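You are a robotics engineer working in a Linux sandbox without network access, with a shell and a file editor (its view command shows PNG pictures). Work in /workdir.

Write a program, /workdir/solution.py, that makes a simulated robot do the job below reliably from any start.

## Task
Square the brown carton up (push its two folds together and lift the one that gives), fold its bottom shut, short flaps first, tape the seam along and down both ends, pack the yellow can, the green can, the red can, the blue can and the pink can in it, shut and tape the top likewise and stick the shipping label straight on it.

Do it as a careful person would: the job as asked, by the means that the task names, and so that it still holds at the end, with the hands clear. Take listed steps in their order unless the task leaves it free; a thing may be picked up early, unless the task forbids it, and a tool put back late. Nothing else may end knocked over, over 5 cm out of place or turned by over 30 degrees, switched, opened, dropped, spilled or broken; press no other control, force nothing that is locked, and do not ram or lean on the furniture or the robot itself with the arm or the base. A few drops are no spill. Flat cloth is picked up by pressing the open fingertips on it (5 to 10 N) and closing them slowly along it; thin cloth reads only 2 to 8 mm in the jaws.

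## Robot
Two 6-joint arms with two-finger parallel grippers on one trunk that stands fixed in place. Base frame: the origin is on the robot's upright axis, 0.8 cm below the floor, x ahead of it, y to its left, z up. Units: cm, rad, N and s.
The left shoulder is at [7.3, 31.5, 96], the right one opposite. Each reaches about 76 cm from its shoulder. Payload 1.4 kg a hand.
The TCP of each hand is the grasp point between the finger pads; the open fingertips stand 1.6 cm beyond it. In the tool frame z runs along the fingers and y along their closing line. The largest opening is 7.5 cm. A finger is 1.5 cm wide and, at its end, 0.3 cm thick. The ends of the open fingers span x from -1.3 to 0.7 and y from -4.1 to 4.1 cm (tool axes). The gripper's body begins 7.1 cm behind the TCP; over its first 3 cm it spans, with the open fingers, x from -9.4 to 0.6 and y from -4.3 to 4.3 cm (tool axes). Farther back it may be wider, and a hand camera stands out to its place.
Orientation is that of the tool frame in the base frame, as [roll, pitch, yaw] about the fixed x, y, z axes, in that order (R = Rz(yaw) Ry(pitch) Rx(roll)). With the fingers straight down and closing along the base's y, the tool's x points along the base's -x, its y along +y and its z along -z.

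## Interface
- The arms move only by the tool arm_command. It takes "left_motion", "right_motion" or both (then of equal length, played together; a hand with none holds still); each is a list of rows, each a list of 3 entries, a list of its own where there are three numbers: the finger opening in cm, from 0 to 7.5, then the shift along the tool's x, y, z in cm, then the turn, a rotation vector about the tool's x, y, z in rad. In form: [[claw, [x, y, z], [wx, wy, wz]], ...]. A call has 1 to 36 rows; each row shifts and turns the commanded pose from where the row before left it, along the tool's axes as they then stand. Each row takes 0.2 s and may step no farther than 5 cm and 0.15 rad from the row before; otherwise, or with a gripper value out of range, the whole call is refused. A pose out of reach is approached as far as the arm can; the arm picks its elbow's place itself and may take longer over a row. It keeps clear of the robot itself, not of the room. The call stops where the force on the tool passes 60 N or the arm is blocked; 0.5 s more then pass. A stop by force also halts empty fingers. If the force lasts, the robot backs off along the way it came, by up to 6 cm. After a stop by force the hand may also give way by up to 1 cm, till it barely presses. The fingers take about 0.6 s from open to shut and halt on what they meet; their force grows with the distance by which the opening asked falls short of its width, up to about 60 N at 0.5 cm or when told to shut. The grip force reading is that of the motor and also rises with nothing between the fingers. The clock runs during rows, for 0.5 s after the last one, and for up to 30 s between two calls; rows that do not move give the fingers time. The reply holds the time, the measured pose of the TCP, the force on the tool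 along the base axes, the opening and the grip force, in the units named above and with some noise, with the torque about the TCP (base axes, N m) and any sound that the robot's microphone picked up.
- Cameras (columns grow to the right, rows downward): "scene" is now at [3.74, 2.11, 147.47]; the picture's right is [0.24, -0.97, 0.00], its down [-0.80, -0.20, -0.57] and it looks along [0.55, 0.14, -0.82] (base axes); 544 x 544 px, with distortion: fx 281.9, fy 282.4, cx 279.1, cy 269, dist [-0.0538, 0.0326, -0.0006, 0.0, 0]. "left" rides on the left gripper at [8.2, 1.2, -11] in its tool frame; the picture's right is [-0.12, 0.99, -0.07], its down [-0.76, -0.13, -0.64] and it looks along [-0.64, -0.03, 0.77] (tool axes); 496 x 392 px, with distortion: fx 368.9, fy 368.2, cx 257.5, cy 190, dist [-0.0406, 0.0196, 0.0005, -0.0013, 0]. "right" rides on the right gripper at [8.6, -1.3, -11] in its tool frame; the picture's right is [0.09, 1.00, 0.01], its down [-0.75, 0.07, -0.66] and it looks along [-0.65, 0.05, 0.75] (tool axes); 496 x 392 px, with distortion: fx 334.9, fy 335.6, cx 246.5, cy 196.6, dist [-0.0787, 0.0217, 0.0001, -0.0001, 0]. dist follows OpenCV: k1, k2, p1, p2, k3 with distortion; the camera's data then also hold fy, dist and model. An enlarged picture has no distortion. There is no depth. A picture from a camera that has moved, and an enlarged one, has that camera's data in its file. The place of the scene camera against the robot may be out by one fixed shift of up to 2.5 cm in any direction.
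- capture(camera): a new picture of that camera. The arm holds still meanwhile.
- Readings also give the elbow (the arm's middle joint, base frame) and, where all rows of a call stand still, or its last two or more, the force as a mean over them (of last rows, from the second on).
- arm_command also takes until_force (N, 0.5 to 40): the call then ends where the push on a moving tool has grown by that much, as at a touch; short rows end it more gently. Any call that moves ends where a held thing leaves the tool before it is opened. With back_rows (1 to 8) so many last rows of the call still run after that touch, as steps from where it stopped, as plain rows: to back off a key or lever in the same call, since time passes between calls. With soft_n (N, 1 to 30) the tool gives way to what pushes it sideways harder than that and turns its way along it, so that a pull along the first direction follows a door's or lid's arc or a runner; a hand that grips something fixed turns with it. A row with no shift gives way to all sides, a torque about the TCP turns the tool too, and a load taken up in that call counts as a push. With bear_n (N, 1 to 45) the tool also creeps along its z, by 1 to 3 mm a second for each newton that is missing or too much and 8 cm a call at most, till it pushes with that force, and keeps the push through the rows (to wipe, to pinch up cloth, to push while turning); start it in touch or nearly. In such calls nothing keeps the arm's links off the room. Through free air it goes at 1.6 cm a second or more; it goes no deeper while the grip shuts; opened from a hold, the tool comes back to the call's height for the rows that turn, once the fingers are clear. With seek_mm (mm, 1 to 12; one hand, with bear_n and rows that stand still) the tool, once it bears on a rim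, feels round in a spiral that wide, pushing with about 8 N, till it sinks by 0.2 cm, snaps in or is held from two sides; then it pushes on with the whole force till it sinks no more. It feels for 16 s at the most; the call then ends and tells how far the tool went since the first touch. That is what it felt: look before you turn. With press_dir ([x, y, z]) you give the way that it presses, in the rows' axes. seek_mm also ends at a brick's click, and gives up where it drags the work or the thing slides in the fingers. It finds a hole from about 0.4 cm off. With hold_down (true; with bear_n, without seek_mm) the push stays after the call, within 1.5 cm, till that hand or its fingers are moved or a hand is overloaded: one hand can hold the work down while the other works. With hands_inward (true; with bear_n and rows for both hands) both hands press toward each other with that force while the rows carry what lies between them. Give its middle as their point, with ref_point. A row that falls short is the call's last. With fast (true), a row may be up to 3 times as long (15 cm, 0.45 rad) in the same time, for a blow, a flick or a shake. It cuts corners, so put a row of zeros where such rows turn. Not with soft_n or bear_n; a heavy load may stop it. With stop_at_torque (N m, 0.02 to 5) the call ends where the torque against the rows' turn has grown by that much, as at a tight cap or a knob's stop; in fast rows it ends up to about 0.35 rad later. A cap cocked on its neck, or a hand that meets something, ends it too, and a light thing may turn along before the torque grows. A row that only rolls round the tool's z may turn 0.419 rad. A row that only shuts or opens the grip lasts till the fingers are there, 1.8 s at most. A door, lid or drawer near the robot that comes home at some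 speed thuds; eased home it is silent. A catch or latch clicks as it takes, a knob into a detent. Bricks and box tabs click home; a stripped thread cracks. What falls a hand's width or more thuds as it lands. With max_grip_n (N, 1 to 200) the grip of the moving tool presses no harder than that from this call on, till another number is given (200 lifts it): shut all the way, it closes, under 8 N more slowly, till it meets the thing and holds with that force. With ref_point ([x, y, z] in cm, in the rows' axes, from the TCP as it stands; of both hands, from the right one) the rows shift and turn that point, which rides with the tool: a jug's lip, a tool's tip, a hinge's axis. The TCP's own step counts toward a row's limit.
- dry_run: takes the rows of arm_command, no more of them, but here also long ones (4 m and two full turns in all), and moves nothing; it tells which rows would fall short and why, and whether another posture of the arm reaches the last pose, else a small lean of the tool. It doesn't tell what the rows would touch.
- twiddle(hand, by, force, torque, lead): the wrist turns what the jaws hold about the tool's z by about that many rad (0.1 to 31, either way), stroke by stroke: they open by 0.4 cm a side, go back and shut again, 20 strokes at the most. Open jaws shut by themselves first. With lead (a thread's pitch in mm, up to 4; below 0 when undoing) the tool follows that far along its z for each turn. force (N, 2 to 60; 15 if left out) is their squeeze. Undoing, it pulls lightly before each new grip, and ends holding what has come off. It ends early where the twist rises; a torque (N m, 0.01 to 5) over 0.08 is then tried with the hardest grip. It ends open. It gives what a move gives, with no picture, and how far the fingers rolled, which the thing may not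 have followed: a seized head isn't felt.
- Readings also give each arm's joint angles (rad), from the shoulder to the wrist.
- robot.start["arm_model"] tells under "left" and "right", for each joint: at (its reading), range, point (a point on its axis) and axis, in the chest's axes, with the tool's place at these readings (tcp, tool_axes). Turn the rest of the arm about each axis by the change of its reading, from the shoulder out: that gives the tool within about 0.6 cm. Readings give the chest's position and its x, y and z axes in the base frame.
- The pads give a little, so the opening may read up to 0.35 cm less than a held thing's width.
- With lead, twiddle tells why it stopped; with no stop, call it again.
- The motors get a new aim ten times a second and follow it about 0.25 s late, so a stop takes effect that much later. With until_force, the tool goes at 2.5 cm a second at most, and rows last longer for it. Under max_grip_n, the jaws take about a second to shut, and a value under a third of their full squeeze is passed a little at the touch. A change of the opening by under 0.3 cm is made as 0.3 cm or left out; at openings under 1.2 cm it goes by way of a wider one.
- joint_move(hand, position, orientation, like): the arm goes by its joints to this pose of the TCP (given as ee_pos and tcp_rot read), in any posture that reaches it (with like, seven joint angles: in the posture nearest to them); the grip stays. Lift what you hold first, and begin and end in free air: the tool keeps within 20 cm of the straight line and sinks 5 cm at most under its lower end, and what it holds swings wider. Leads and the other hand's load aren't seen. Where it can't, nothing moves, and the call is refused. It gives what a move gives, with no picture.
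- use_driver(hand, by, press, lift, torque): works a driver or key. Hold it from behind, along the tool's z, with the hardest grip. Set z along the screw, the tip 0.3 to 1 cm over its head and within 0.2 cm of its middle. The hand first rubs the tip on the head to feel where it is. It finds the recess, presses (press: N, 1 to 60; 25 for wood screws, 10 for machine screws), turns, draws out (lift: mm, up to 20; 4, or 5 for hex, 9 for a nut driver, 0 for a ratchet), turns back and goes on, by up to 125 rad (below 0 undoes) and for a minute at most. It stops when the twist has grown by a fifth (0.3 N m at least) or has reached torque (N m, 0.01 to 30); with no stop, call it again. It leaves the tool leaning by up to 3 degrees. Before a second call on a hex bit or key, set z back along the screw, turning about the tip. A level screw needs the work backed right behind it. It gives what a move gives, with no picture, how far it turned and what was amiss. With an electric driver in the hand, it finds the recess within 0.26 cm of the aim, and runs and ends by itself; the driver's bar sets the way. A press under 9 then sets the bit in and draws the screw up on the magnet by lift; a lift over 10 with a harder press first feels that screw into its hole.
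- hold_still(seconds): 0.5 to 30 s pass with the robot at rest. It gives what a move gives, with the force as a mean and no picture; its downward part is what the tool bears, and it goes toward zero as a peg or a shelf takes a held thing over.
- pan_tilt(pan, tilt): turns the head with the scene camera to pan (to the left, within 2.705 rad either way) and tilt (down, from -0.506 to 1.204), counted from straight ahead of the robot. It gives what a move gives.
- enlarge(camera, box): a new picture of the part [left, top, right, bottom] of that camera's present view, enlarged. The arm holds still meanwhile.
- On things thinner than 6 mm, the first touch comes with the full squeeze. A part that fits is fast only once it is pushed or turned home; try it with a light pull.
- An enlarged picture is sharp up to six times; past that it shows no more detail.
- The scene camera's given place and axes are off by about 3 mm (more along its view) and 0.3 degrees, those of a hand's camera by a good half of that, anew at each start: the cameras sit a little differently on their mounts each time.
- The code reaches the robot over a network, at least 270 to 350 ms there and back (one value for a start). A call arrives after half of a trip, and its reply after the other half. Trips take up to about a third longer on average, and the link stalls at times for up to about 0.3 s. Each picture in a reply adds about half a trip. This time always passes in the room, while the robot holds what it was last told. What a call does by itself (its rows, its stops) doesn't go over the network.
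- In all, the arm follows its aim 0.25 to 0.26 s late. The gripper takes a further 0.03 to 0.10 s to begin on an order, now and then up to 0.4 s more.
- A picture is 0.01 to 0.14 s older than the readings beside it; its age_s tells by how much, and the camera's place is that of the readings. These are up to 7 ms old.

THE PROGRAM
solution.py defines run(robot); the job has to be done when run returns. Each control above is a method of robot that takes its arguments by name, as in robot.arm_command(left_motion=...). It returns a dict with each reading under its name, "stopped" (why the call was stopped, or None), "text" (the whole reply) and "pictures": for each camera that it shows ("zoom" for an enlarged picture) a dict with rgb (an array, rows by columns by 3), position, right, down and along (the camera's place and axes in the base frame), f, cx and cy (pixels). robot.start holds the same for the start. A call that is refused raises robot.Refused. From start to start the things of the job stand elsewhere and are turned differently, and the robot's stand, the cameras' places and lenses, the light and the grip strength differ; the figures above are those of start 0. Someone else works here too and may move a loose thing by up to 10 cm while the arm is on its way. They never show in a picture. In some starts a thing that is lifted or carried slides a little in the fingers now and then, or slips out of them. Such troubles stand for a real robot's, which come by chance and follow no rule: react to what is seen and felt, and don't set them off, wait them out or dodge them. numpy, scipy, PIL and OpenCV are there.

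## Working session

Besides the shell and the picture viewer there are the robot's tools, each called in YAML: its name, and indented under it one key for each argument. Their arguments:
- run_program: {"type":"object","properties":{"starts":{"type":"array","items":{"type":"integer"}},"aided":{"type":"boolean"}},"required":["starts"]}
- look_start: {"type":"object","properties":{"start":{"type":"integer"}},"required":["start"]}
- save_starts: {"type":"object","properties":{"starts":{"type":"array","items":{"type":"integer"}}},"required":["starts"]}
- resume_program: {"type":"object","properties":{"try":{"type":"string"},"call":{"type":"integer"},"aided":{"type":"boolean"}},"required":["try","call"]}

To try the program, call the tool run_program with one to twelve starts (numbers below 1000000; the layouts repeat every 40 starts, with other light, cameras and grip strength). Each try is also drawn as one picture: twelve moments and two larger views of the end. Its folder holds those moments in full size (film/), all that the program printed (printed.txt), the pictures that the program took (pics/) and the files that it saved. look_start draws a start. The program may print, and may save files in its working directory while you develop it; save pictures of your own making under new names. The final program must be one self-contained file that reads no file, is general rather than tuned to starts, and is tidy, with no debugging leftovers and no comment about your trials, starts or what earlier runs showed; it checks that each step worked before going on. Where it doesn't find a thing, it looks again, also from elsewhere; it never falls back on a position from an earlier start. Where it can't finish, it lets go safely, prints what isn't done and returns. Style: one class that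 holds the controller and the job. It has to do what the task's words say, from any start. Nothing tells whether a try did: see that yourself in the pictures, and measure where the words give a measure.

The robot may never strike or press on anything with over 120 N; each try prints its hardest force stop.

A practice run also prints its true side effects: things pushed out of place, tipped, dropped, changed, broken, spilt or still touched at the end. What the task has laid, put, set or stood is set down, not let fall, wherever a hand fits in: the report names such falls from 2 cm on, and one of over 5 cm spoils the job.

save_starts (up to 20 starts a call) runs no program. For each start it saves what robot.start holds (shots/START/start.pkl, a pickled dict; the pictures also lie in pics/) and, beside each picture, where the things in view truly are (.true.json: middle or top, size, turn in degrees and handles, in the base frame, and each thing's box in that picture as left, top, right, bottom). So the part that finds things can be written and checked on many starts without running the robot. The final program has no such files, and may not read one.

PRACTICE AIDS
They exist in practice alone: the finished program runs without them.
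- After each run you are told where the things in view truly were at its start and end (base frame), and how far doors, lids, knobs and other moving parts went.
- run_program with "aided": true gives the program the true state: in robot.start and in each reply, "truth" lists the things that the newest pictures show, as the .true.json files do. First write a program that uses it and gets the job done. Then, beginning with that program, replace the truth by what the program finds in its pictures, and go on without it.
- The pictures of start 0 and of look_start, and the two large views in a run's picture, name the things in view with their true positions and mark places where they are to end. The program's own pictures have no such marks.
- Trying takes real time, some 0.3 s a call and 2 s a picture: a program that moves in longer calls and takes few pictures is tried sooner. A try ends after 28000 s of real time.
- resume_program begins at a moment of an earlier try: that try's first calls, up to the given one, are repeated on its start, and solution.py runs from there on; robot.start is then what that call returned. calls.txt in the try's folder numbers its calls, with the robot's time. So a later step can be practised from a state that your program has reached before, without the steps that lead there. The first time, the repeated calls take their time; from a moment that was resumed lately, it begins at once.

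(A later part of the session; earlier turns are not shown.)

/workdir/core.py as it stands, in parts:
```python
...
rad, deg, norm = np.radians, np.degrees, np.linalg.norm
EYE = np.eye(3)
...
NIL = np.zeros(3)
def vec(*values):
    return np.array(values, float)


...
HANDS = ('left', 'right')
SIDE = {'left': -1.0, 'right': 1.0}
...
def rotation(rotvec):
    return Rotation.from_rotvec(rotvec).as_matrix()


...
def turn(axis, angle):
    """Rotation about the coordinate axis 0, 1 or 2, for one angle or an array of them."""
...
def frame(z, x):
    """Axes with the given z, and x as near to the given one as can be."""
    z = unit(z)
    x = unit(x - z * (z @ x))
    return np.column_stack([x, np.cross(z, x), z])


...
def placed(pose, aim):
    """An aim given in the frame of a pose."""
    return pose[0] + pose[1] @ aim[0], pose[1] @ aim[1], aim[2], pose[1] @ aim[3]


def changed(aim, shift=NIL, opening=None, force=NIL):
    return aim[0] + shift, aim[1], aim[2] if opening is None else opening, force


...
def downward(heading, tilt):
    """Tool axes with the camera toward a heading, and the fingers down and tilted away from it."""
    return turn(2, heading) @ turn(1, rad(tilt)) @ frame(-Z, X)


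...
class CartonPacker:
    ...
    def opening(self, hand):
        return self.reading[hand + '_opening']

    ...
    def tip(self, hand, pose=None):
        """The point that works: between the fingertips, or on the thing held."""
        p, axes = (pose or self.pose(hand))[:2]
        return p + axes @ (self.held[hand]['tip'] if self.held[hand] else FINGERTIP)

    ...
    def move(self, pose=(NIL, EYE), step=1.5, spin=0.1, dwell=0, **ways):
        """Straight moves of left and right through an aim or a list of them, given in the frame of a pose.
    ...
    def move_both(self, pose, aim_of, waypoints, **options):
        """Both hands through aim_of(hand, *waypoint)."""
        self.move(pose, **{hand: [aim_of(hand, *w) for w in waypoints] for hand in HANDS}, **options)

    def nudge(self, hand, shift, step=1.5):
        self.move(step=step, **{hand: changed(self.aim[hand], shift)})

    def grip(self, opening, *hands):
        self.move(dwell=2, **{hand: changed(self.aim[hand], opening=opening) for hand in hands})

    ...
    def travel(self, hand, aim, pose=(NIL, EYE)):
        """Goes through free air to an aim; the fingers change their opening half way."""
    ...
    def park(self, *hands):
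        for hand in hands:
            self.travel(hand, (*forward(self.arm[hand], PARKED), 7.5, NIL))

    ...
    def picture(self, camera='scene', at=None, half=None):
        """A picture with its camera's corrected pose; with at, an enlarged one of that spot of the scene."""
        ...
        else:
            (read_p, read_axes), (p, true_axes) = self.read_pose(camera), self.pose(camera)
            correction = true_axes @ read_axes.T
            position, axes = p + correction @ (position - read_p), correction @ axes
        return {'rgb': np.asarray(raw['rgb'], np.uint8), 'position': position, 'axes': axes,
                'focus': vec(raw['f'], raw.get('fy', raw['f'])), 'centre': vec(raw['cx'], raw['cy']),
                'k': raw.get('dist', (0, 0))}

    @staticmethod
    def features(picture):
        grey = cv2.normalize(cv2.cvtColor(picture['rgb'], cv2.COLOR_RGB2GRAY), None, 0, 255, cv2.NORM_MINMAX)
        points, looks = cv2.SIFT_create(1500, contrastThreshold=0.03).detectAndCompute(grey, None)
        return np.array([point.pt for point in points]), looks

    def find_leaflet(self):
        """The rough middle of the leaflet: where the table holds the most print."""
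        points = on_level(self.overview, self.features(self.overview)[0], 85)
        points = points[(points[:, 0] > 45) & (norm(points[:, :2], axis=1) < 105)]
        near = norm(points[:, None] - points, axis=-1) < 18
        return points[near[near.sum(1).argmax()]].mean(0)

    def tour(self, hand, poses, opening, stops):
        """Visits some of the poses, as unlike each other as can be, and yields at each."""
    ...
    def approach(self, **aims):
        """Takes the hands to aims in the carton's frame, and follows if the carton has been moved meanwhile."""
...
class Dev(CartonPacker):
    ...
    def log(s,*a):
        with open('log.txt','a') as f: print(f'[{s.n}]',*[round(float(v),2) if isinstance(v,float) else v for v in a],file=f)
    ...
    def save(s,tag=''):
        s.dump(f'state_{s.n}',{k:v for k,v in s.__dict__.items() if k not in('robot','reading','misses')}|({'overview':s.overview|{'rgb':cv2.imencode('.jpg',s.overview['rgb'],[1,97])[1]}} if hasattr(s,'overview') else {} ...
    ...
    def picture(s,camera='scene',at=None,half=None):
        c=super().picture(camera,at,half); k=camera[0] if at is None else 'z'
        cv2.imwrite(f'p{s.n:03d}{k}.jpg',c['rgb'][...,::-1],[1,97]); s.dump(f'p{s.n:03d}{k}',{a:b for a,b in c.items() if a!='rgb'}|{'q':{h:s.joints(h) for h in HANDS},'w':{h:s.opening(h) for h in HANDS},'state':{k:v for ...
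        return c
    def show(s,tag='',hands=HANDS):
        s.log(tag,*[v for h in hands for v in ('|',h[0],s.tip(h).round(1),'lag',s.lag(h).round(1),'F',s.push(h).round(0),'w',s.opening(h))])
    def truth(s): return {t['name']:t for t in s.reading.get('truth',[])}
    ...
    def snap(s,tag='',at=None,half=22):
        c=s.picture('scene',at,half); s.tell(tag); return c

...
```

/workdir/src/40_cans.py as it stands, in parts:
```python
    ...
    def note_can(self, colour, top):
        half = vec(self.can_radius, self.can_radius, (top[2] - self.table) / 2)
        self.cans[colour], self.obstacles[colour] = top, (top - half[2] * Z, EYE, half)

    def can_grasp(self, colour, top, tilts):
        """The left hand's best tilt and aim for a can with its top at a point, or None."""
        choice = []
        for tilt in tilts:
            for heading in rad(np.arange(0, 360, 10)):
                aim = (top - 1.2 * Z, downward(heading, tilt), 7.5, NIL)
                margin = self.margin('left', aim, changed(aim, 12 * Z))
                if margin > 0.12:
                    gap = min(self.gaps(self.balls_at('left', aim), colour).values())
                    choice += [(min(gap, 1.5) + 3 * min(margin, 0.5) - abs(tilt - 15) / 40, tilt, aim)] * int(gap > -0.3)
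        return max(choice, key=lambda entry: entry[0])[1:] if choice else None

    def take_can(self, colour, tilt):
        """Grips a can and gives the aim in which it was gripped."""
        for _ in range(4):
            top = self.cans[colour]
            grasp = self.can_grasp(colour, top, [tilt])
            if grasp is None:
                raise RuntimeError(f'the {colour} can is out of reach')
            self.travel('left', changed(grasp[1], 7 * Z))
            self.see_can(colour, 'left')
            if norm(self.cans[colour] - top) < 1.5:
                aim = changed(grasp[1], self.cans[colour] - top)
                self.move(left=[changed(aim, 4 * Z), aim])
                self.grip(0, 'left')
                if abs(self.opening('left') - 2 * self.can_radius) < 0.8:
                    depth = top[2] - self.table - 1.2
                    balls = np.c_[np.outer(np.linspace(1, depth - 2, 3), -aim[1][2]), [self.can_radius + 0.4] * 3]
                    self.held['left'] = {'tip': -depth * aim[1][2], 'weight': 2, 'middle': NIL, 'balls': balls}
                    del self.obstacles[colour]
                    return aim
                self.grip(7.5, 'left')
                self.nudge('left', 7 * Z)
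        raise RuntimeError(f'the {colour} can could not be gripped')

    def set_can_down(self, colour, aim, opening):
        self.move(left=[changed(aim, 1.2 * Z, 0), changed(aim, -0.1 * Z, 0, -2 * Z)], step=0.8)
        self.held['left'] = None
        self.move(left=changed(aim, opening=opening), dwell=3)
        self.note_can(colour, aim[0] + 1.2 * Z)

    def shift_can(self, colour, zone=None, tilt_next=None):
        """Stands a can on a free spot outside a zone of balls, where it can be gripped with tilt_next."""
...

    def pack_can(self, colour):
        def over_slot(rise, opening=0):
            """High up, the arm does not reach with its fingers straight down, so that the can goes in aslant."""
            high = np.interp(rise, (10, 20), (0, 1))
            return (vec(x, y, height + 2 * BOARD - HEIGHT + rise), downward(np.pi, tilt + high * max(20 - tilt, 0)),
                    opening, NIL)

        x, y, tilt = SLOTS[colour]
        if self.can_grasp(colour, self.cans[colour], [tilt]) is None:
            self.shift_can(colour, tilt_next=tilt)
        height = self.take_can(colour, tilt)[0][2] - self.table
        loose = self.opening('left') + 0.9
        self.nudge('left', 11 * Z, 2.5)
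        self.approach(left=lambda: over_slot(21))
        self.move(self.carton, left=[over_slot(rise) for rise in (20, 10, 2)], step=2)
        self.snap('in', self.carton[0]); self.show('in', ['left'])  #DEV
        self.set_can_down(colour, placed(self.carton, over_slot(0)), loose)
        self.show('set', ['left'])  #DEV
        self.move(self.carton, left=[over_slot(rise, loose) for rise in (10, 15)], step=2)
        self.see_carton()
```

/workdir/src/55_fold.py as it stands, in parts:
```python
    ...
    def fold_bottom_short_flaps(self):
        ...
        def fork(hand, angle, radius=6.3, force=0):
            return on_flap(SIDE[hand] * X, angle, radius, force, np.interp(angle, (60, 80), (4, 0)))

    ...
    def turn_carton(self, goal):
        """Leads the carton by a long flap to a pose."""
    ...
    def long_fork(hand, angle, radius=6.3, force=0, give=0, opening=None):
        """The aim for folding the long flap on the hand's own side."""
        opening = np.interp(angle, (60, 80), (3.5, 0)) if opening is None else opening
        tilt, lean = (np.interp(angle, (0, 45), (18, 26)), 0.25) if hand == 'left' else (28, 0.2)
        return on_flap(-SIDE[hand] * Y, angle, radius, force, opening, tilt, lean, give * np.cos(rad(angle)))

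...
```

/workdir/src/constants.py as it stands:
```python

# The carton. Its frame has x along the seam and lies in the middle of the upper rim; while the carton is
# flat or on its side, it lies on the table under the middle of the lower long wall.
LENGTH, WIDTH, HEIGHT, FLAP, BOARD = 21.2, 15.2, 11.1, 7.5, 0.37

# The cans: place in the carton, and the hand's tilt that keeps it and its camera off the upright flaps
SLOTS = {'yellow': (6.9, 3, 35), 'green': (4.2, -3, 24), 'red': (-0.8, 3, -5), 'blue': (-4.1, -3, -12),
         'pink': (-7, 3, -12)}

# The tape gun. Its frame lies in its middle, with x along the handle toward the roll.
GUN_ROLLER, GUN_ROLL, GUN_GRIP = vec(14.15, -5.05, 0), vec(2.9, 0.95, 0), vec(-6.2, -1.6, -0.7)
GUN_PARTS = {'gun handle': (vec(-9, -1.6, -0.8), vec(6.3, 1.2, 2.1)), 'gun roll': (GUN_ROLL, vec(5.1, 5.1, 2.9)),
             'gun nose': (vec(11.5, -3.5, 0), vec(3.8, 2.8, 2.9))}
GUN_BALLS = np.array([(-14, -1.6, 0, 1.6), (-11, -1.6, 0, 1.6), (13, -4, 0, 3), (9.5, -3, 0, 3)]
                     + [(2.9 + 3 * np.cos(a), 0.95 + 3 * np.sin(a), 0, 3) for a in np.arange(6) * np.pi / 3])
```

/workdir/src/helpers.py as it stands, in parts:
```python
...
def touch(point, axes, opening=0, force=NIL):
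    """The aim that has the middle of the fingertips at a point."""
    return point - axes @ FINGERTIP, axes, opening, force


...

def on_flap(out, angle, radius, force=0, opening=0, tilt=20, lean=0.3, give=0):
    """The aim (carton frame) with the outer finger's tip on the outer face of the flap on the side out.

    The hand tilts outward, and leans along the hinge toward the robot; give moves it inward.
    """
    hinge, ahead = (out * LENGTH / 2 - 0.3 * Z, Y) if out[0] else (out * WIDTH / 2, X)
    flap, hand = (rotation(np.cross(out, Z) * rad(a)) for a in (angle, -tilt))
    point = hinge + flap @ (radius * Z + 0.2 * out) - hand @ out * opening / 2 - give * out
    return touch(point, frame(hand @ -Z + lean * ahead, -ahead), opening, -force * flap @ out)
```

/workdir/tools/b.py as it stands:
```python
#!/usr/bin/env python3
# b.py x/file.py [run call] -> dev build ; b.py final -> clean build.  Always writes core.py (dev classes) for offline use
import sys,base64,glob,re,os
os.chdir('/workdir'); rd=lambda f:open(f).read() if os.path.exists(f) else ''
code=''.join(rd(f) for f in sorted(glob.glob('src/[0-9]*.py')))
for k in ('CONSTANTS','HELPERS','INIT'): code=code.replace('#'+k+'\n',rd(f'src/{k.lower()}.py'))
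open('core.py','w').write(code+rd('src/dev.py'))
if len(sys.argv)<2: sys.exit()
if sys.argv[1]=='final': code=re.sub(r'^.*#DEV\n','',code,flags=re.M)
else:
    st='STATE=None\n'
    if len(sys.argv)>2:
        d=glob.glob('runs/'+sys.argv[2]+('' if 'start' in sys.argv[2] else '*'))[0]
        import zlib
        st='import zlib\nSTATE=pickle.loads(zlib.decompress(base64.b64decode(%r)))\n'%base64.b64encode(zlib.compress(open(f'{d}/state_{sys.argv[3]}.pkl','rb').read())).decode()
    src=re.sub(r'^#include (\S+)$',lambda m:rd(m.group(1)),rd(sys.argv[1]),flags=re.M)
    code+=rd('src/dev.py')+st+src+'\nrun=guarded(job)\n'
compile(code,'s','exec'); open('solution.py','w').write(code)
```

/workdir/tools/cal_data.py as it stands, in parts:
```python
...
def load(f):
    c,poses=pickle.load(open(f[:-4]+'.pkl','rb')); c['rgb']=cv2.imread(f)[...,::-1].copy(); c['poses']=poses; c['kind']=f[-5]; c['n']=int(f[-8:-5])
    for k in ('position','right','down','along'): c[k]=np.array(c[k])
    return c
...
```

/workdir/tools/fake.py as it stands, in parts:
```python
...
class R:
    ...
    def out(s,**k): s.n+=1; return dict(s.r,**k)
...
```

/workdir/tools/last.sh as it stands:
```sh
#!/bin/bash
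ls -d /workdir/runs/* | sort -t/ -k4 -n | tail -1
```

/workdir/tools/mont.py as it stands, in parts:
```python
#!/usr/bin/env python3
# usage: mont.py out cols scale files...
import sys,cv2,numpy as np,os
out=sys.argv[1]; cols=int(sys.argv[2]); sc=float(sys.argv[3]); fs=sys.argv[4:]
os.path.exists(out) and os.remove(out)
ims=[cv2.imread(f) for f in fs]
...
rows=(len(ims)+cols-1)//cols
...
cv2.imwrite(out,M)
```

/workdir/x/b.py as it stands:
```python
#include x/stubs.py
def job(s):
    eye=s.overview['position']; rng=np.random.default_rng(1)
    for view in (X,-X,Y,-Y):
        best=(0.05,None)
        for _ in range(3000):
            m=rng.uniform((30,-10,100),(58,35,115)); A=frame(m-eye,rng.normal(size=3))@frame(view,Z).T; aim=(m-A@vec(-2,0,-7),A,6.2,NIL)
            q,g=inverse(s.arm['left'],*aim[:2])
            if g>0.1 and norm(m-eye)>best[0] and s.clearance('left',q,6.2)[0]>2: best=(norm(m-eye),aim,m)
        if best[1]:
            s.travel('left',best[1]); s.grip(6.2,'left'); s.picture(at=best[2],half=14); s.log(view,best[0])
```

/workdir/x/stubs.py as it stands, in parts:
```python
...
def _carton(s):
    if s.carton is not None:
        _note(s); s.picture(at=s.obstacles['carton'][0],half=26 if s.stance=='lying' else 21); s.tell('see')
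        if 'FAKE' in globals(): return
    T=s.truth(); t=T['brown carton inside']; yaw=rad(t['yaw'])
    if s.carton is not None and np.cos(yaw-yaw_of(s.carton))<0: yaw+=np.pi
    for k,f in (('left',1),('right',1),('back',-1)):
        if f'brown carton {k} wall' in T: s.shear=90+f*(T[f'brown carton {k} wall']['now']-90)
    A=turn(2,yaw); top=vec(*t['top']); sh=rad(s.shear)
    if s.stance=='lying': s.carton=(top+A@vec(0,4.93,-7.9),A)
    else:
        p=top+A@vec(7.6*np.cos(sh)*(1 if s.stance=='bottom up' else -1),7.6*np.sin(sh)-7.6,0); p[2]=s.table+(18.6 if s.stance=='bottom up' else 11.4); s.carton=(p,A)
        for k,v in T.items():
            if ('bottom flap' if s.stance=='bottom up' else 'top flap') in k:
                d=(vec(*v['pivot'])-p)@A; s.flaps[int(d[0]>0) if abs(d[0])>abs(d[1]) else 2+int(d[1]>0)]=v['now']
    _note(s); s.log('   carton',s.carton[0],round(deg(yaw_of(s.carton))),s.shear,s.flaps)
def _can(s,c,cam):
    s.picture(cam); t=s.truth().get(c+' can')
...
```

```bash
cd /workdir && python3 - <<'E'
s=open('src/constants.py').read()
a=s.index("# The cans"); b=s.index("# The tape gun")
s=s[:a]+'''# The cans: x and y in the carton, and the heading, tilt and lean that keep the hand off the upright flaps
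SLOTS = {'yellow': (6.8, -3.2, 180, 44, 11), 'green': (-0.2, -3.2, 180, -3, 11), 'red': (-7, -3.2, 180, -3, 11),
         'blue': (3.9, 3.9, 90, 3, 0), 'pink': (-3.9, 3.9, 90, 3, 0)}

'''+s[b:]
open('src/constants.py','w').write(s)
s=open('src/40_cans.py').read()
s=s.replace('''    def can_grasp(self''','''    @staticmethod
    def at_can(top, heading, tilt, opening=7.5):
        """The aim with the finger pads just below the shoulder of an upright can."""
        axes = downward(heading, tilt)
        return top - 1.9 * Z - axes[:, 2], axes, opening, NIL

    def can_grasp(self''')
s=s.replace("aim = (top - 1.2 * Z, downward(heading, tilt), 7.5, NIL)","aim = self.at_can(top, heading, tilt)")
a=s.index("                    depth = top[2]"); b=s.index("                    del self.obstacles[colour]")
s=s[:a]+'''                    axis = (np.linspace(self.cans[colour], vec(*self.cans[colour][:2], self.table), 5) - aim[0]) @ aim[1]
                    self.held['left'] = {'tip': axis[4], 'top': axis[0], 'weight': 2, 'middle': axis[2],
                                         'balls': np.c_[axis[1:4], [self.can_radius + 0.4] * 3]}
'''+s[b:]
s=s.replace('''        self.held['left'] = None
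        self.move(left=changed(aim, opening=opening), dwell=3)
        self.note_can(colour, aim[0] + 1.2 * Z)
''','''        self.note_can(colour, aim[0] + aim[1] @ self.held['left']['top'])
        self.held['left'] = None
        self.move(left=changed(aim, opening=opening), dwell=3)
''')
s=s[:s.index("    def pack_can")]+'''    def pack_can(self, colour):
        def over_slot(rise, opening=0):
            """High up, the arm does not reach with its fingers straight down, so that the can goes in aslant."""
            high = np.interp(rise, (10, 20), (0, 1))
            top = vec(x, y, 2 * BOARD - HEIGHT + self.can_radius * np.sin(rad(lean))) + turn(0, -rad(lean)) @ Z * height
            slant = turn(1, -high * rad(max(20 - tilt, 0))) @ turn(0, -rad(lean))
            return placed((top * vec(1 - high / 2, 1 - high, 1) + rise * Z, slant),
                          self.at_can(NIL, rad(heading), tilt, opening))

        x, y, heading, tilt, lean = SLOTS[colour]
        if self.can_grasp(colour, self.cans[colour], [tilt]) is None:
            self.shift_can(colour, tilt_next=tilt)
        self.take_can(colour, tilt)
        height, loose = self.cans[colour][2] - self.table, self.opening('left') + 0.9
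        self.nudge('left', 11 * Z, 2.5)
        self.approach(left=lambda: over_slot(20.5))
        self.move(self.carton, left=[over_slot(rise) for rise in (20, 10)], step=2)
        self.move(self.carton, left=over_slot(2), step=1)
        self.snap('in', self.carton[0]); self.show('in', ['left'])  #DEV
        self.set_can_down(colour, placed(self.carton, over_slot(0)), loose)
        self.show('set', ['left'])  #DEV
        self.move(self.carton, left=[over_slot(rise, loose) for rise in (1, 2, 3, 10, 15)], step=2)
        self.see_carton()
'''
open('src/40_cans.py','w').write(s)
s=open('x/stubs.py').read()
s=s.replace("""    T=s.truth(); t=T['brown carton inside']; yaw=rad(t['yaw'])""","""    T=s.truth(); t=T['brown carton inside' if s.stance=='lying' else 'brown carton']; yaw=rad(t['yaw'])""")
s=s.replace("A=turn(2,yaw); top=vec(*t['top'])","A=turn(2,yaw); top=vec(*t['top']) if 'top' in t else vec(*t['centre'])+7.6*A[:,1]")
s=s.replace("s.shear,s.flaps)\n","s.shear,s.flaps,*[(k[0],((vec(*t['centre'])-s.carton[0])@A)[:2].round(1).tolist(),t['tilt']) for k,t in T.items() if k[-4:]==' can' and norm((vec(*t['centre'])-s.carton[0])[:2])<10 and t['centre'][2]<s.table+9])\n")
open('x/stubs.py','w').write(s)
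E
cat > x/a.py <<'E'
#include x/stubs.py
def job(s):
    s.picture()
    for c in SLOTS: s.pack_can(c); s.save(c)
    s.park('left'); s.see_carton()
E
python3 tools/b.py x/a.py 075 230 && python3 tools/fake.py 075
```

```text
[319] CHECKPOINT end t 643.15
```

resume_program:
  try: "075_start18"
  call: 230
  aided: true

```text
start 18: the program ran to its end; ended at 500 s after 6 calls; force stops 0; side effects: none; picture: runs/077_start18/film.png
truly, at the start (base frame, cm): brown carton middle [42.5, 0.7, 73.6], turned -96.0 degrees; yellow can middle [58.5, 15.8, 77.7], turned 12.0 degrees; brown carton inside top [37.6, 1.2, 81.3], turned -96.0 degrees; green can middle [29.7, 30.5, 77.7], turned 168.0 degrees; red can middle [50.8, 28.5, 77.7], turned -164.0 degrees; blue can middle [43.2, 36.8, 77.7], turned 90.0 degrees; pink can middle [58.2, 24.2, 77.7], turned -165.0 degrees; shipping label middle [49.8, -45.8, 80.9], turned -96.0 degrees; red tape gun middle [33.6, -42.0, 76.3], turned -100.0 degrees; label feeder middle [52.3, -46.0, 77.2], turned -96.0 degrees; brown carton right bottom flap middle [31.7, -16.3, 73.9], turned to -0.0 degrees (shut 90.0, open 0.0); brown carton right wall middle [40.7, -17.2, 73.9], turned to 2.0 degrees (shut 90.0, open 0.0); brown carton back bottom flap middle [31.6, -13.2, 74.5], turned to 0.0 degrees (shut 90.0, open 0.0); brown carton back wall middle [41.0, -14.2, 74.5], turned to 178.0 degrees (shut 90.0, open 0.0); brown carton right top flap middle [49.6, -18.1, 73.9], turned to -0.0 degrees (shut 90.0, open 0.0); brown carton back top flap middle [50.3, -15.2, 74.5], turned to 0.0 degrees (shut 90.0, open 0.0)
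truly, at the end (base frame, cm): brown carton middle [36.0, 1.3, 79.2], turned 162.0 degrees; yellow can middle [57.8, 14.7, 77.7], turned 13.0 degrees; brown carton inside top [38.4, 8.6, 74.2], turned 162.0 degrees; green can middle [29.7, 30.5, 77.7], turned 168.0 degrees; red can middle [54.0, 35.3, 77.7], turned -154.0 degrees; blue can middle [43.2, 36.8, 77.7], turned 90.0 degrees; pink can middle [58.2, 24.2, 77.7], turned -165.0 degrees; shipping label middle [49.8, -45.8, 80.9], turned -96.0 degrees; brown carton left top flap middle [48.3, 5.4, 88.2], turned to -1.1 degrees (shut 90.0, open 0.0); brown carton left wall middle [48.2, 5.5, 79.2], turned to 87.4 degrees (shut 90.0, open 0.0); brown carton back top flap middle [40.1, 16.1, 88.6], turned to -0.0 degrees (shut 90.0, open 0.0); brown carton back wall middle [40.1, 16.1, 79.2], turned to 92.6 degrees (shut 90.0, open 0.0); brown carton left bottom flap middle [44.5, 6.5, 74.0], turned to 90.0 degrees (shut 90.0, open 0.0); brown carton back bottom flap middle [38.9, 12.5, 73.6], turned to 90.3 degrees (shut 90.0, open 0.0); brown carton front top flap middle [36.0, 1.3, 88.6], turned to -0.7 degrees (shut 90.0, open 0.0); red tape gun middle [33.7, -42.2, 76.3], turned -101.0 degrees
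truly, parts that move: brown carton right bottom flap turns from 90 (shut) to 0 (open) degrees: -0 at the start, -0 to 90 on the way, 90 at the end; brown carton right wall turns from 90 (shut) to 0 (open) degrees: 2 at the start, 2 to 87.4 on the way, 87.4 at the end; brown carton back bottom flap turns from 90 (shut) to 0 (open) degrees: 0 at the start, 0 to 90.3 on the way, 90.3 at the end; brown carton back wall turns from 90 (shut) to 0 (open) degrees: 178 at the start, 92.6 to 178 on the way, 92.6 at the end; brown carton right top flap turns from 90 (shut) to 0 (open) degrees: -0 at the start, -0 to 1.1 on the way, 1.1 at the end; brown carton back top flap turns from 90 (shut) to 0 (open) degrees: 0 at the start, 0 to 0 on the way, -0 at the end; brown carton front top flap turns from 90 (shut) to 0 (open) degrees: -0.7 at the start, -0.7 to -0.7 on the way, -0.7 at the end; brown carton left top flap turns from 90 (shut) to 0 (open) degrees: -1.1 at the start, -1.1 to -1.1 on the way, -1.1 at the end
```

```bash
cd /workdir && cat $(tools/last.sh)/log.txt | grep -v "TRUE" | cut -c1-200; rm -f /tmp/m.jpg; R=$(tools/last.sh); python3 tools/mont.py /tmp/m.jpg 6 0.55 $(for n in $(grep "in TRUE" $R/log.txt | cut -c2-4); do echo $R/p${n}z.jpg; done) $(ls $R/p*z.jpg | tail -1)
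```

```text
[236] STOP stopped in row 5 (left hand): the held thing left the tool; the commanded pose is now the measured one
[236] FAILED for c in SLOTS: s.pack_can(c); s.save(c) | self.nudge('left', 11 * Z, 2.5) | self.move(step=step, **{hand: changed(self.aim[hand], shift)}) | return self.play({hand: path + path[-1:] * dw
[236] CHECKPOINT end t 499.7ls: cannot access '/workdir/runs/077_start18/p*z.jpg': No such file or directory
Traceback (most recent call last):
  File "/workdir/tools/mont.py", line 8, in <module>
    h=max(i.shape[0] for i in ims); w=max(i.shape[1] for i in ims)
ValueError: max() iterable argument is empty
```

View /tmp/m.jpg

```text
The path /tmp/m.jpg does not exist. Please provide a valid path.
```

```bash
cd /workdir && R=$(tools/last.sh); ls $R $R/film $R/pics | tr '\n' ' '; tail -7 $R/calls.txt; cat $R/printed.txt | tail -5; python3 - <<E
import cv2,glob,numpy as np,pickle
st=pickle.load(open('$R/state_236.pkl','rb')); print(st['reading']['text'])
F=sorted(glob.glob('$R/film/*'))
ims=[cv2.resize(cv2.imread(f)[170:330,130:290],(392,392),interpolation=cv2.INTER_CUBIC) for f in F[-2:]]+[cv2.imread(glob.glob('$R/p*l.jpg')[0])]
cv2.imwrite('/tmp/m.jpg',cv2.convertScaleAbs(np.hstack(ims),alpha=1.4))
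E
```

```text
/workdir/runs/077_start18: calls.txt film film.png log.txt p231s.jpg p231s.pkl p233l.jpg p233l.pkl pics printed.txt solution.py state_236.pkl truth_231.json truth_233.json  /workdir/runs/077_start18/film: 00_488s.png 01_488s.png 02_488s.png 03_490s.png 04_490s.png 05_490s.png 06_490s.png 07_490s.png 08_490s.png 09_500s.png 10_500s.png 11_500s.png  /workdir/runs/077_start18/pics: 281_scene.json 281_scene.png 283_left.json 283_left.png 230 489.3 s arm_command
231 489.6 s capture
232 493.5 s arm_command
233 493.8 s capture
234 495.8 s arm_command
235 497.5 s arm_command
236 499.7 s arm_command
t: 499.7
left_ee_pos: [59.17, 15.61, 89.98]
left_tcp_rot: [-3.094, 0.85, 2.166]
left_ft_force: [-0.6, -0.1, -1.2]
left_wrist_torque: [-0.01, 0.0, 0.03]
left_opening: 0.0
left_gripper_force: 36.2
left_joint angles: [0.124, 0.745, 0.0, 1.269, 0.518, 0.932, -0.667]
left_elbow: [25.69, 27.51, 115.39]
right_ee_pos: [30.52, -53.56, 103.97]
right_tcp_rot: [-3.133, 0.387, 2.431]
right_ft_force: [1.1, 0.9, -0.4]
right_wrist_torque: [-0.02, -0.03, -0.01]
right_opening: 7.48
right_gripper_force: 0.0
right_joint angles: [-0.764, 0.093, 0.0, 1.496, 1.168, 1.559, -0.051]
right_elbow: [9.2, -33.08, 122.3]
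left joints allow a turn about the tool's z of: [1.396, -2.793]
chest position: [0.02, 0.0, 96.0]
chest axes: [[1.0, 0.0, 0.0], [0.0, 1.0, 0.0], [0.0, 0.0, 1.0]]
head pan, tilt: [0.0, 0.951]
stopped in row 5 (left hand): the held thing left the tool; the commanded pose is now the measured one
```

View /tmp/m.jpg

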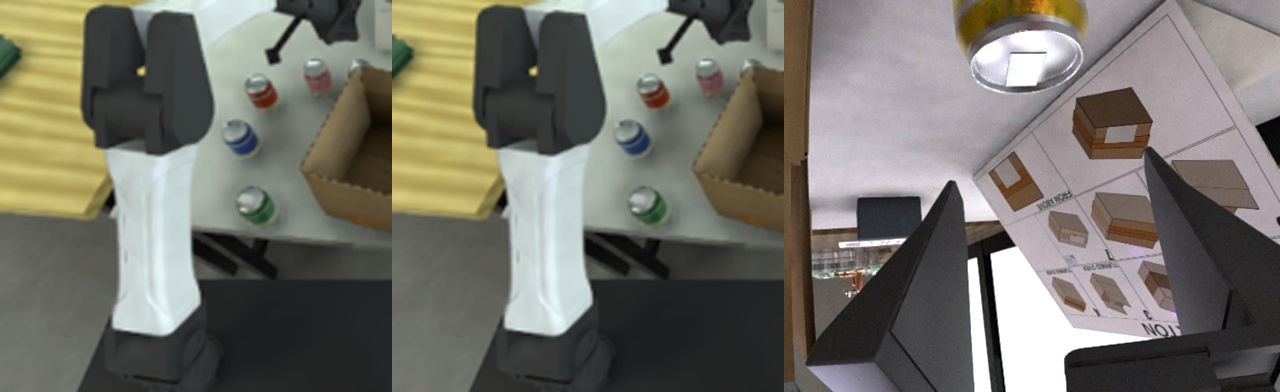

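```bash
cd /workdir && python3 - <<'E'
s=open('src/40_cans.py').read()
s=s.replace("return top - 1.9 * Z - axes[:, 2]","return top - (2.1 + tilt / 50) * Z - axes[:, 2]")
s=s.replace("                self.grip(0, 'left')\n","                self.grip(0, 'left')\n                self.show('gripped', ['left']); self.picture('left')  #DEV\n")
open('src/40_cans.py','w').write(s)
E
python3 tools/b.py x/a.py 075 230
```

```text
(no output)
```

resume_program:
  try: "075_start18"
  call: 230
  aided: true

```text
start 18: the program ran to its end; ended at 672 s after 96 calls; force stops 0; side effects: none; picture: runs/078_start18/film.png
truly, at the start (base frame, cm): brown carton middle [42.5, 0.7, 73.6], turned -96.0 degrees; yellow can middle [58.5, 15.8, 77.7], turned 12.0 degrees; brown carton inside top [37.6, 1.2, 81.3], turned -96.0 degrees; green can middle [29.7, 30.5, 77.7], turned 168.0 degrees; red can middle [50.8, 28.5, 77.7], turned -164.0 degrees; blue can middle [43.2, 36.8, 77.7], turned 90.0 degrees; pink can middle [58.2, 24.2, 77.7], turned -165.0 degrees; shipping label middle [49.8, -45.8, 80.9], turned -96.0 degrees; red tape gun middle [33.6, -42.0, 76.3], turned -100.0 degrees; label feeder middle [52.3, -46.0, 77.2], turned -96.0 degrees; brown carton right bottom flap middle [31.7, -16.3, 73.9], turned to -0.0 degrees (shut 90.0, open 0.0); brown carton right wall middle [40.7, -17.2, 73.9], turned to 2.0 degrees (shut 90.0, open 0.0); brown carton back bottom flap middle [31.6, -13.2, 74.5], turned to 0.0 degrees (shut 90.0, open 0.0); brown carton back wall middle [41.0, -14.2, 74.5], turned to 178.0 degrees (shut 90.0, open 0.0); brown carton right top flap middle [49.6, -18.1, 73.9], turned to -0.0 degrees (shut 90.0, open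 0.0); brown carton back top flap middle [50.3, -15.2, 74.5], turned to 0.0 degrees (shut 90.0, open 0.0)
truly, at the end (base frame, cm): brown carton middle [36.0, 1.3, 79.2], turned 162.0 degrees; yellow can middle [43.1, 4.3, 78.4], turned 57.0 degrees; green can middle [37.4, 6.0, 78.0], turned 81.0 degrees; red can middle [31.3, 8.1, 78.4], turned 60.0 degrees; blue can middle [43.4, 11.3, 78.4], turned 62.0 degrees; pink can middle [35.5, 13.0, 78.4], turned -53.0 degrees; shipping label middle [49.8, -45.8, 80.9], turned -96.0 degrees; red tape gun middle [33.7, -42.2, 76.3], turned -101.0 degrees; label feeder middle [52.3, -46.0, 77.2], turned -96.0 degrees; brown carton back top flap middle [40.1, 16.1, 88.6], turned to -0.0 degrees (shut 90.0, open 0.0); brown carton right top flap middle [28.0, 12.0, 88.2], turned to 1.1 degrees (shut 90.0, open 0.0); brown carton back wall middle [40.1, 16.1, 79.2], turned to 92.6 degrees (shut 90.0, open 0.0)
truly, parts that move: brown carton right bottom flap turns from 90 (shut) to 0 (open) degrees: -0 at the start, -0 to 90 on the way, 89.9 at the end; brown carton right wall turns from 90 (shut) to 0 (open) degrees: 2 at the start, 2 to 87.4 on the way, 87.4 at the end; brown carton back bottom flap turns from 90 (shut) to 0 (open) degrees: 0 at the start, 0 to 90.3 on the way, 90.2 at the end; brown carton back wall turns from 90 (shut) to 0 (open) degrees: 178 at the start, 92.6 to 178 on the way, 92.6 at the end; brown carton right top flap turns from 90 (shut) to 0 (open) degrees: -0 at the start, -0 to 1.1 on the way, 1.1 at the end; brown carton back top flap turns from 90 (shut) to 0 (open) degrees: 0 at the start, 0 to 0 on the way, -0 at the end; brown carton front top flap turns from 90 (shut) to 0 (open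) degrees: -0.7 at the start, -0.7 to -0.7 on the way, -0.7 at the end; brown carton left top flap turns from 90 (shut) to 0 (open) degrees: -1.1 at the start, -1.1 to -1.1 on the way, -1.1 at the end
```

```bash
cd /workdir && cat $(tools/last.sh)/log.txt | grep -v "TRUE" | cut -c1-200; rm -f /tmp/m.jpg; R=$(tools/last.sh); python3 tools/mont.py /tmp/m.jpg 6 0.55 $(for n in $(grep "in TRUE" $R/log.txt | cut -c2-4); do echo $R/p${n}z.jpg; done) $(ls $R/p*.jpg | tail -1)
```

```text
[235] gripped | l [58.4 15.4 78.1] lag [-0.3 -0.1 -0.4] F [-0.  1.  1.] w 5.26
[239]    carton [38.02  8.63 84.8 ] -18 87.4 [ 1.1 -1.1 -0.7 -0. ]
[242] in | l [44.   3.2 77.4] lag [ 0.5 -0.3  0.5] F [-1.  1.  0.] w 5.26
[244] set | l [43.8  4.6 79.3] lag [-0.4  0.4 -0.6] F [-1.  0.  2.] w 6.17
[246]    carton [38.02  8.63 84.8 ] -18 87.4 [ 1.1 -1.1 -0.7 -0. ] ('y', [6.2, -2.5], 0)
[246] CHECKPOINT yellow t 515.7
[250] gripped | l [29.4 30.6 79.2] lag [-0.3  0.1 -0. ] F [ 0. -0. -1.] w 5.22
[254]    carton [38.02  8.63 84.8 ] -18 87.4 [ 1.1 -1.1 -0.7 -0. ] ('y', [6.2, -2.5], 0)
[257] in | l [36.6  5.8 77. ] lag [-0.2  0.1  0. ] F [0. 0. 1.] w 5.22
[259] set | l [36.7  7.  80.2] lag [-0.5  0.3 -0.5] F [1. 0. 2.] w 6.12
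[261]    carton [38.02  8.63 84.8 ] -18 87.4 [ 1.1 -1.1 -0.7 -0. ] ('y', [6.2, -2.5], 0) ('g', [0.2, -2.7], 0)
[261] CHECKPOINT green t 544.5
[265] gripped | l [54.  35.1 78.5] lag [-0.2 -0.  -0.1] F [0. 0. 0.] w 5.22
[274] gripped | l [53.9 34.2 79.1] lag [-0.2  0.3 -0.1] F [ 0. -0.  0.] w 5.24
[278]    carton [38.02  8.63 84.8 ] -18 87.4 [ 1.1 -1.1 -0.7 -0. ] ('y', [6.2, -2.5], 0) ('g', [0.2, -2.7], 0)
[281] in | l [30.1  7.8 77.1] lag [-0.3  0.1  0.1] F [0. 0. 1.] w 5.24
[283] set | l [30.2  9.1 80.3] lag [-0.5  0.2 -0.4] F [1. 0. 3.] w 6.13
[285]    carton [38.02  8.63 84.8 ] -18 87.4 [ 1.1 -1.1 -0.7 -0. ] ('y', [6.2, -2.5], 0) ('g', [0.2, -2.7], 0) ('r', [-6.2, -2.6], 0)
[285] CHECKPOINT red t 591.4
[289] gripped | l [43.  36.9 79.1] lag [-0.2  0.2 -0. ] F [ 0. -0.  1.] w 5.21
[293]    carton [38.02  8.63 84.8 ] -18 87.4 [ 1.1 -1.1 -0.7 -0. ] ('y', [6.2, -2.5], 0) ('g', [0.2, -2.7], 0) ('r', [-6.2, -2.6], 0)
[296] in | l [43.  11.4 76.6] lag [0.1 0.3 0.1] F [-0. -0. -0.] w 5.21
[298] set | l [42.6 11.3 79.8] lag [-0.3  0.2 -0.4] F [-0. -0.  2.] w 6.1
[300]    carton [38.02  8.63 84.8 ] -18 87.4 [ 1.1 -1.1 -0.7 -0. ] ('y', [6.2, -2.5], 0) ('g', [0.2, -2.7], 0) ('r', [-6.2, -2.6], 0) ('b', [4.3, 4.2], 0)
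[300] CHECKPOINT blue t 617.7
[304] gripped | l [58.4 24.3 78.3] lag [-0.1  0.2 -0.3] F [-0. -0.  1.] w 5.25
[313] gripped | l [49.9 26.5 78.9] lag [-0.2  0.2 -0.2] F [ 0. -0.  1.] w 5.26
[317]    carton [38.02  8.63 84.8 ] -18 87.4 [ 1.1 -1.1 -0.7 -0. ] ('y', [6.2, -2.5], 0) ('g', [0.2, -2.7], 0) ('r', [-6.2, -2.6], 0) ('b', [4.3, 4.2], 0)
[320] in | l [35.4 13.9 76.7] lag [-0.1  0.3  0.2] F [-0. -0. -0.] w 5.26
[322] set | l [35.  13.9 79.8] lag [-0.5  0.4 -0.4] F [-0. -0.  2.] w 6.17
[324]    carton [38.02  8.63 84.8 ] -18 87.4 [ 1.1 -1.1 -0.7 -0. ] ('y', [6.2, -2.5], 0) ('g', [0.2, -2.7], 0) ('r', [-6.2, -2.6], 0) ('b', [4.3, 4.2], 0) ('p', [-3.7, 3.4], 0)
[324] CHECKPOINT pink t 666.2
[326]    carton [38.02  8.63 84.8 ] -18 87.4 [ 1.1 -1.1 -0.7 -0. ] ('y', [6.2, -2.5], 0) ('g', [0.2, -2.7], 0) ('r', [-6.2, -2.6], 0) ('b', [4.3, 4.2], 0) ('p', [-3.7, 3.4], 0)
[326] CHECKPOINT end t 671.7
```

View /tmp/m.jpg

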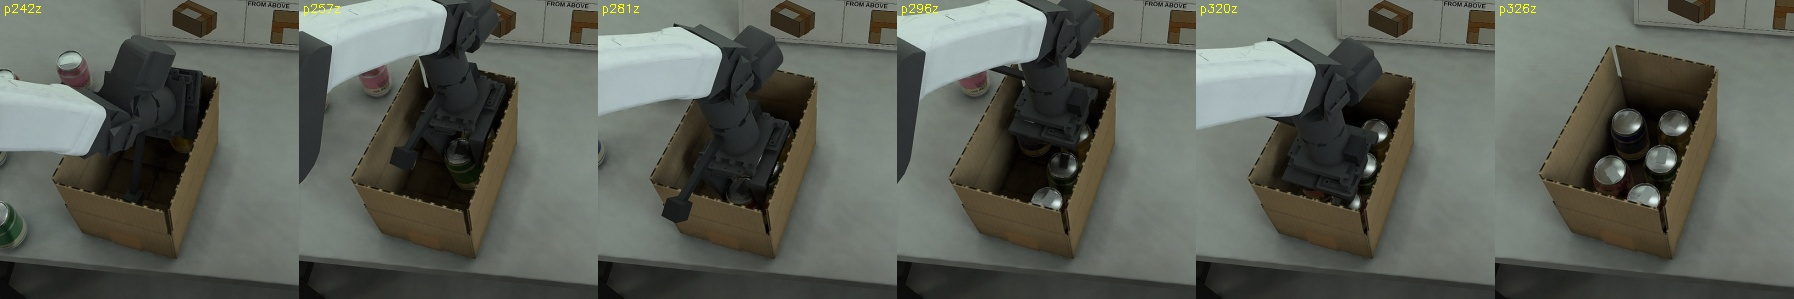

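```bash
cd /workdir
python3 - <<'E'
s=open('src/constants.py').read().replace("-3.2, 180","-3.6, 180"); open('src/constants.py','w').write(s)
s=open('src/helpers.py').read()
s=s[:s.index("def on_flap")]+'''def on_flap(out, ahead, angle, radius, force=0, opening=0, tilt=20, shift=NIL):
    """The aim (carton frame) with the outer finger's tip on the outer face of the flap on the side out.

    The hand tilts outward; along the hinge the fingers lean by ahead, with the camera behind them.
    """
    hinge = out * LENGTH / 2 - 0.3 * Z if out[0] else out * WIDTH / 2
    flap, hand = (rotation(np.cross(out, Z) * rad(a)) for a in (angle, -tilt))
    point = hinge + flap @ (radius * Z + 0.2 * out) - hand @ out * opening / 2 + shift
    return touch(point, frame(hand @ -Z + ahead, -ahead), opening, -force * flap @ out)
'''
open('src/helpers.py','w').write(s)
s=open('src/55_fold.py').read()
s=s.replace("on_flap(SIDE[hand] * X, ","on_flap(SIDE[hand] * X, 0.3 * Y, ")
s=s.replace("return on_flap(-SIDE[hand] * Y, angle, radius, force, opening, tilt, lean, give * np.cos(rad(angle)))","out = -SIDE[hand] * Y\n        return on_flap(out, lean * X, angle, radius, force, opening, tilt, -give * np.cos(rad(angle)) * out)")
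s+='''
    def fold_top_short_flaps(self):
        """Folds both onto the cans, and leaves one left fingertip on each, since they spring back."""
        def fork(hand, angle, radius=5, force=0):
            opening = np.interp(angle, (60, 80), (3, 0))
            return on_flap(-SIDE[hand] * X, 0.3 * SIDE[hand] * Y, angle, radius, force, opening,
                           {'left': np.interp(angle, (0, 90), (-8, 0)), 'right': 40}[hand], -0.5 * SIDE[hand] * Y)

        def bridge(angle, force=0):
            return on_flap(X, -0.3 * Y, angle, 6.9, force, 7.5, 0, 4.2 * Y)

        down = 90 + 8 * (self.carton[0][2] - 0.5 - self.cans['pink'][2])
        self.approach(**{hand: lambda hand=hand: fork(hand, -10, 9.5) for hand in HANDS})
        stroke = [(angle, 5, min(angle / 4, 4)) for angle in np.linspace(0, down, 20)]
        self.move_both(self.carton, fork, [(-10, 9), (-15,), (-5,)] + stroke, step=0.6)
        self.show('down'); self.snap('down', self.carton[0], 16)  #DEV
        self.move(self.carton, right=fork('right', down, 5, 7),
                  left=[changed(fork('left', a), opening=0) for a in (85, 70)] + [changed(bridge(35), 3.75 * X, 0), bridge(35)])
        self.flaps[:2] = down, 55
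        self.see_carton()
        self.move(self.carton, 0.6, left=[bridge(a) for a in np.linspace(40, down, 6)] + [bridge(down, 18)])
        self.log('bridge', (self.tip('left') - self.carton[0]) @ self.carton[1]); self.picture('left')  #DEV
        self.move(self.carton, right=[fork('right', down), fork('right', 80), changed(fork('right', 80), 10 * Z - 5 * X)])
        self.flaps[:2] = down
        self.see_carton()
        if self.flaps[:2].min() < 85:
            raise RuntimeError('a short flap sprang up')

    def fold_top_long_flaps(self):
        """The right hand folds its flap and keeps it down, so that the left one is free to crease the other."""
        def right(angle, radius=5, force=0, give=0):
            return on_flap(-Y, 0.2 * X, angle, radius, force, np.interp(angle, (30, 50), (2, 0)),
                           np.interp(angle, (70, 90), (42, 36)), 5.5 * X + give * np.cos(rad(angle)) * Y)

        def left(*arguments, **options):
            return placed((5.5 * X, EYE), self.long_fork('left', *arguments, **options))

        angles = (15, 30, 40, 50, 60, 70, 80, 90)
        self.travel('right', right(0, 9, give=-2.5), self.carton)
        self.move(self.carton, right=[right(0, give=-1.2), right(0)])
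        hold, across = self.aim['left'], self.carton[1][:, 1]
        self.move(step=0.8, right=[placed(self.carton, right(a, 5, 6, 0.7)) for a in angles],
                  left=[changed(hold, force=hold[3] - 5 * np.cos(rad(a)) * across) for a in angles])
        self.show('right'); self.snap('right', self.carton[0], 16)  #DEV
        self.move(left=[changed(hold), changed(hold, 10 * Z + across)])
        anchor = on_flap(-Y, 0.2 * X, 91, 5, 14, 0, 28, 5.5 * X)
        self.move(self.carton, right=anchor)
        self.flaps[:3] = 90
        self.travel('left', left(0, 9.5, give=-1.5), self.carton)
        self.see_carton()
        hold = self.aim['right']
        self.move(self.carton, left=[left(0, give=-1.2), left(0)])
        self.move(step=0.8, left=[placed(self.carton, left(a, 6.3, 5, 1)) for a in angles], dwell=1,
                  right=[changed(hold, force=hold[3] + 5 * np.cos(rad(a)) * across) for a in angles])
        self.show('left'); self.snap('left', self.carton[0], 16)  #DEV
        self.move(self.carton, 2, left=[left(95, 6.3, 8)] + [left(a, opening=0) for a in (75, 60, 45, 30)] + [left(20, 10, opening=0)])
        self.flaps[3] = 48
        self.see_carton()
'''
open('src/55_fold.py','w').write(s)
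E
cat > x/a.py <<'E'
#include x/stubs.py
def job(s):
    s.picture(); s.turn_carton((s.bench+vec(-1.5,5,11.4),turn(2,rad(-16)))); s.save()
    for f in (s.fold_top_short_flaps,s.fold_top_long_flaps,s.hold_flaps_shut,lambda:s.move(right=[changed(s.aim['right']),changed(s.aim['right'],6*Z-4*Y)]),s.take_gun,s.tape_seam,s.put_gun_back):
        f(); s.save(f.__name__)
    s.park('left','right'); s.see_carton(); s.picture(at=s.label[0],half=12)
E
python3 tools/b.py x/a.py 078 326 && python3 tools/fake.py 078
```

```text
337 ['fold_top_short_flaps:1025', 'approach:810', 'travel:468', 'play:355'] gap,body,margins [40.76 16.68  0.02  0.37] pair [22.  0.] rows [ 7  0 13  0] 14
338 ['fold_top_short_flaps:1025', 'approach:810', 'travel:468', 'play:355'] gap,body,margins [-1.5   7.51  0.02  0.29] pair [0. 1.] rows [26 23  0 23] 27
340 ['fold_top_short_flaps:1027', 'move_both:385', 'move:381', 'play:355'] gap,body,margins [-2.49  6.58  0.06  0.77] pair [0. 1.] rows [ 1 32  0  0] 33
346 ['fold_top_short_flaps:1035', 'move:381', 'play:355'] gap,body,margins [-2.66  6.36  0.74  0.71] pair [0. 1.] rows [12  0  0 12] 13
348 ['fold_top_long_flaps:1051', 'travel:468', 'play:355'] gap,body,margins [-1.26 10.65  0.74  0.29] pair [0. 1.] rows [ 0 13  0 13] 32
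350 ['fold_top_long_flaps:1054', 'move:381', 'play:355'] gap,body,margins [-0.17 13.27  0.74  1.1 ] pair [16. 11.] rows [ 4 16 16 12] 17
364 ['<lambda>:1256', 'move:381', 'play:355'] gap,body,margins [0.19 4.94 0.86 0.97] pair [1. 9.] rows [5 0 0 9] 10
390 ['tape_seam:1154', 'move:381', 'play:355'] gap,body,margins [0.51 5.27 0.81 0.77] pair [ 1. 13.] rows [11  0 11  0] 12
405 ['tape_seam:1159', 'roll:1120', 'move:381', 'play:355'] gap,body,margins [10.8   0.48  0.95  0.82] pair [ 0. 17.] rows [0 1 0 0] 2
406 ['tape_seam:1159', 'roll:1120', 'move:381', 'play:355'] gap,body,margins [10.88 -0.02  0.95  0.82] pair [ 0. 17.] rows [0 1 0 0] 2
407 ['tape_seam:1159', 'roll:1120', 'move:381', 'play:355'] gap,body,margins [10.99 -0.52  0.95  0.83] pair [ 0. 17.] rows [0 1 0 0] 2
408 ['tape_seam:1162', 'roll:1120', 'move:381', 'play:355'] gap,body,margins [11.49 -1.22  0.84  0.76] pair [ 0. 17.] rows [0 5 7 7] 8
409 ['tape_seam:1163', 'roll:1120', 'move:381', 'play:355'] gap,body,margins [11.68 -0.58  0.83  0.65] pair [ 9. 11.] rows [11 11 11 11] 12
410 ['tape_seam:1164', 'cut_tape:1168', 'roll:1120', 'move:381', 'play:355'] gap,body,margins [11.24  0.41  0.82  0.65] pair [ 4. 17.] rows [13  0  5  0] 15
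[424] CHECKPOINT end t 868.95
```

```bash
cd /workdir; cat > x/b.py <<'E'
#include x/stubs.py
import os
def job(s):
    x,y,yaw=map(float,os.environ['PL'].split())
    s.picture(); s.carton=(vec(x,y,s.table+11.4),turn(2,rad(yaw))); s.see_carton()
    for f in (s.fold_top_short_flaps,s.fold_top_long_flaps,s.hold_flaps_shut): f()
E
python3 tools/b.py x/b.py 078 326; for p in "38 0 -16" "38 -2 -16" "39 2 -8" "39 4 0" "38 1 0" "40 6 8"; do echo "== $p"; PL="$p" python3 tools/fake.py 078 | sed "s/, 'move.*play:355'//; s/, 'travel.*play:355'//; s/gap,body,margins//" | cut -c1-140; done
```

```text
== 38 0 -16
[328] FAILED RuntimeError: the left arm does not reach
[328] CHECKPOINT end t 671.7

== 38 -2 -16
[328] FAILED RuntimeError: the left arm does not reach
[328] CHECKPOINT end t 671.7

== 39 2 -8
329 ['fold_top_short_flaps:1025', 'approach:810']  [42.67 16.94  0.    0.37] pair [4. 0.] rows [19 19 19  0] 20
330 ['fold_top_short_flaps:1025', 'approach:810']  [ 2.44 10.53  0.    0.4 ] pair [ 0. 22.] rows [19 19  0  0] 20
332 ['fold_top_short_flaps:1027']  [1.2  6.08 0.03 0.95] pair [0. 1.] rows [ 2 32  0 32] 33
338 ['fold_top_short_flaps:1035']  [-0.51  5.85  0.78  0.92] pair [20. 17.] rows [ 4  0  0 12] 13
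343 ['fold_top_long_flaps:1054']  [-0.05 14.07  0.78  0.97] pair [16. 11.] rows [ 4 16 16  2] 17
[356] CHECKPOINT end t 740.8

== 39 4 0
338 ['fold_top_short_flaps:1035']  [-0.48  5.45  0.84  0.91] pair [20. 17.] rows [4 0 0 0] 13
342 ['fold_top_long_flaps:1054']  [-0.14 15.32  0.84  0.92] pair [16. 11.] rows [ 4 16 16  2] 17
[355] CHECKPOINT end t 737.55

== 38 1 0
338 ['fold_top_short_flaps:1035']  [-0.34  4.83  0.84  0.76] pair [20. 17.] rows [4 0 0 0] 13
342 ['fold_top_long_flaps:1054']  [-0.01 14.49  0.84  0.88] pair [16. 11.] rows [ 4 16 16  2] 17
[355] CHECKPOINT end t 736.55

== 40 6 8
338 ['fold_top_short_flaps:1035']  [-0.4   5.85  0.87  0.89] pair [20. 17.] rows [4 0 0 0] 13
342 ['fold_top_long_flaps:1054']  [-0.23 16.39  0.87  0.78] pair [16. 11.] rows [ 4 16 16  2] 17
[355] CHECKPOINT end t 736.95
```

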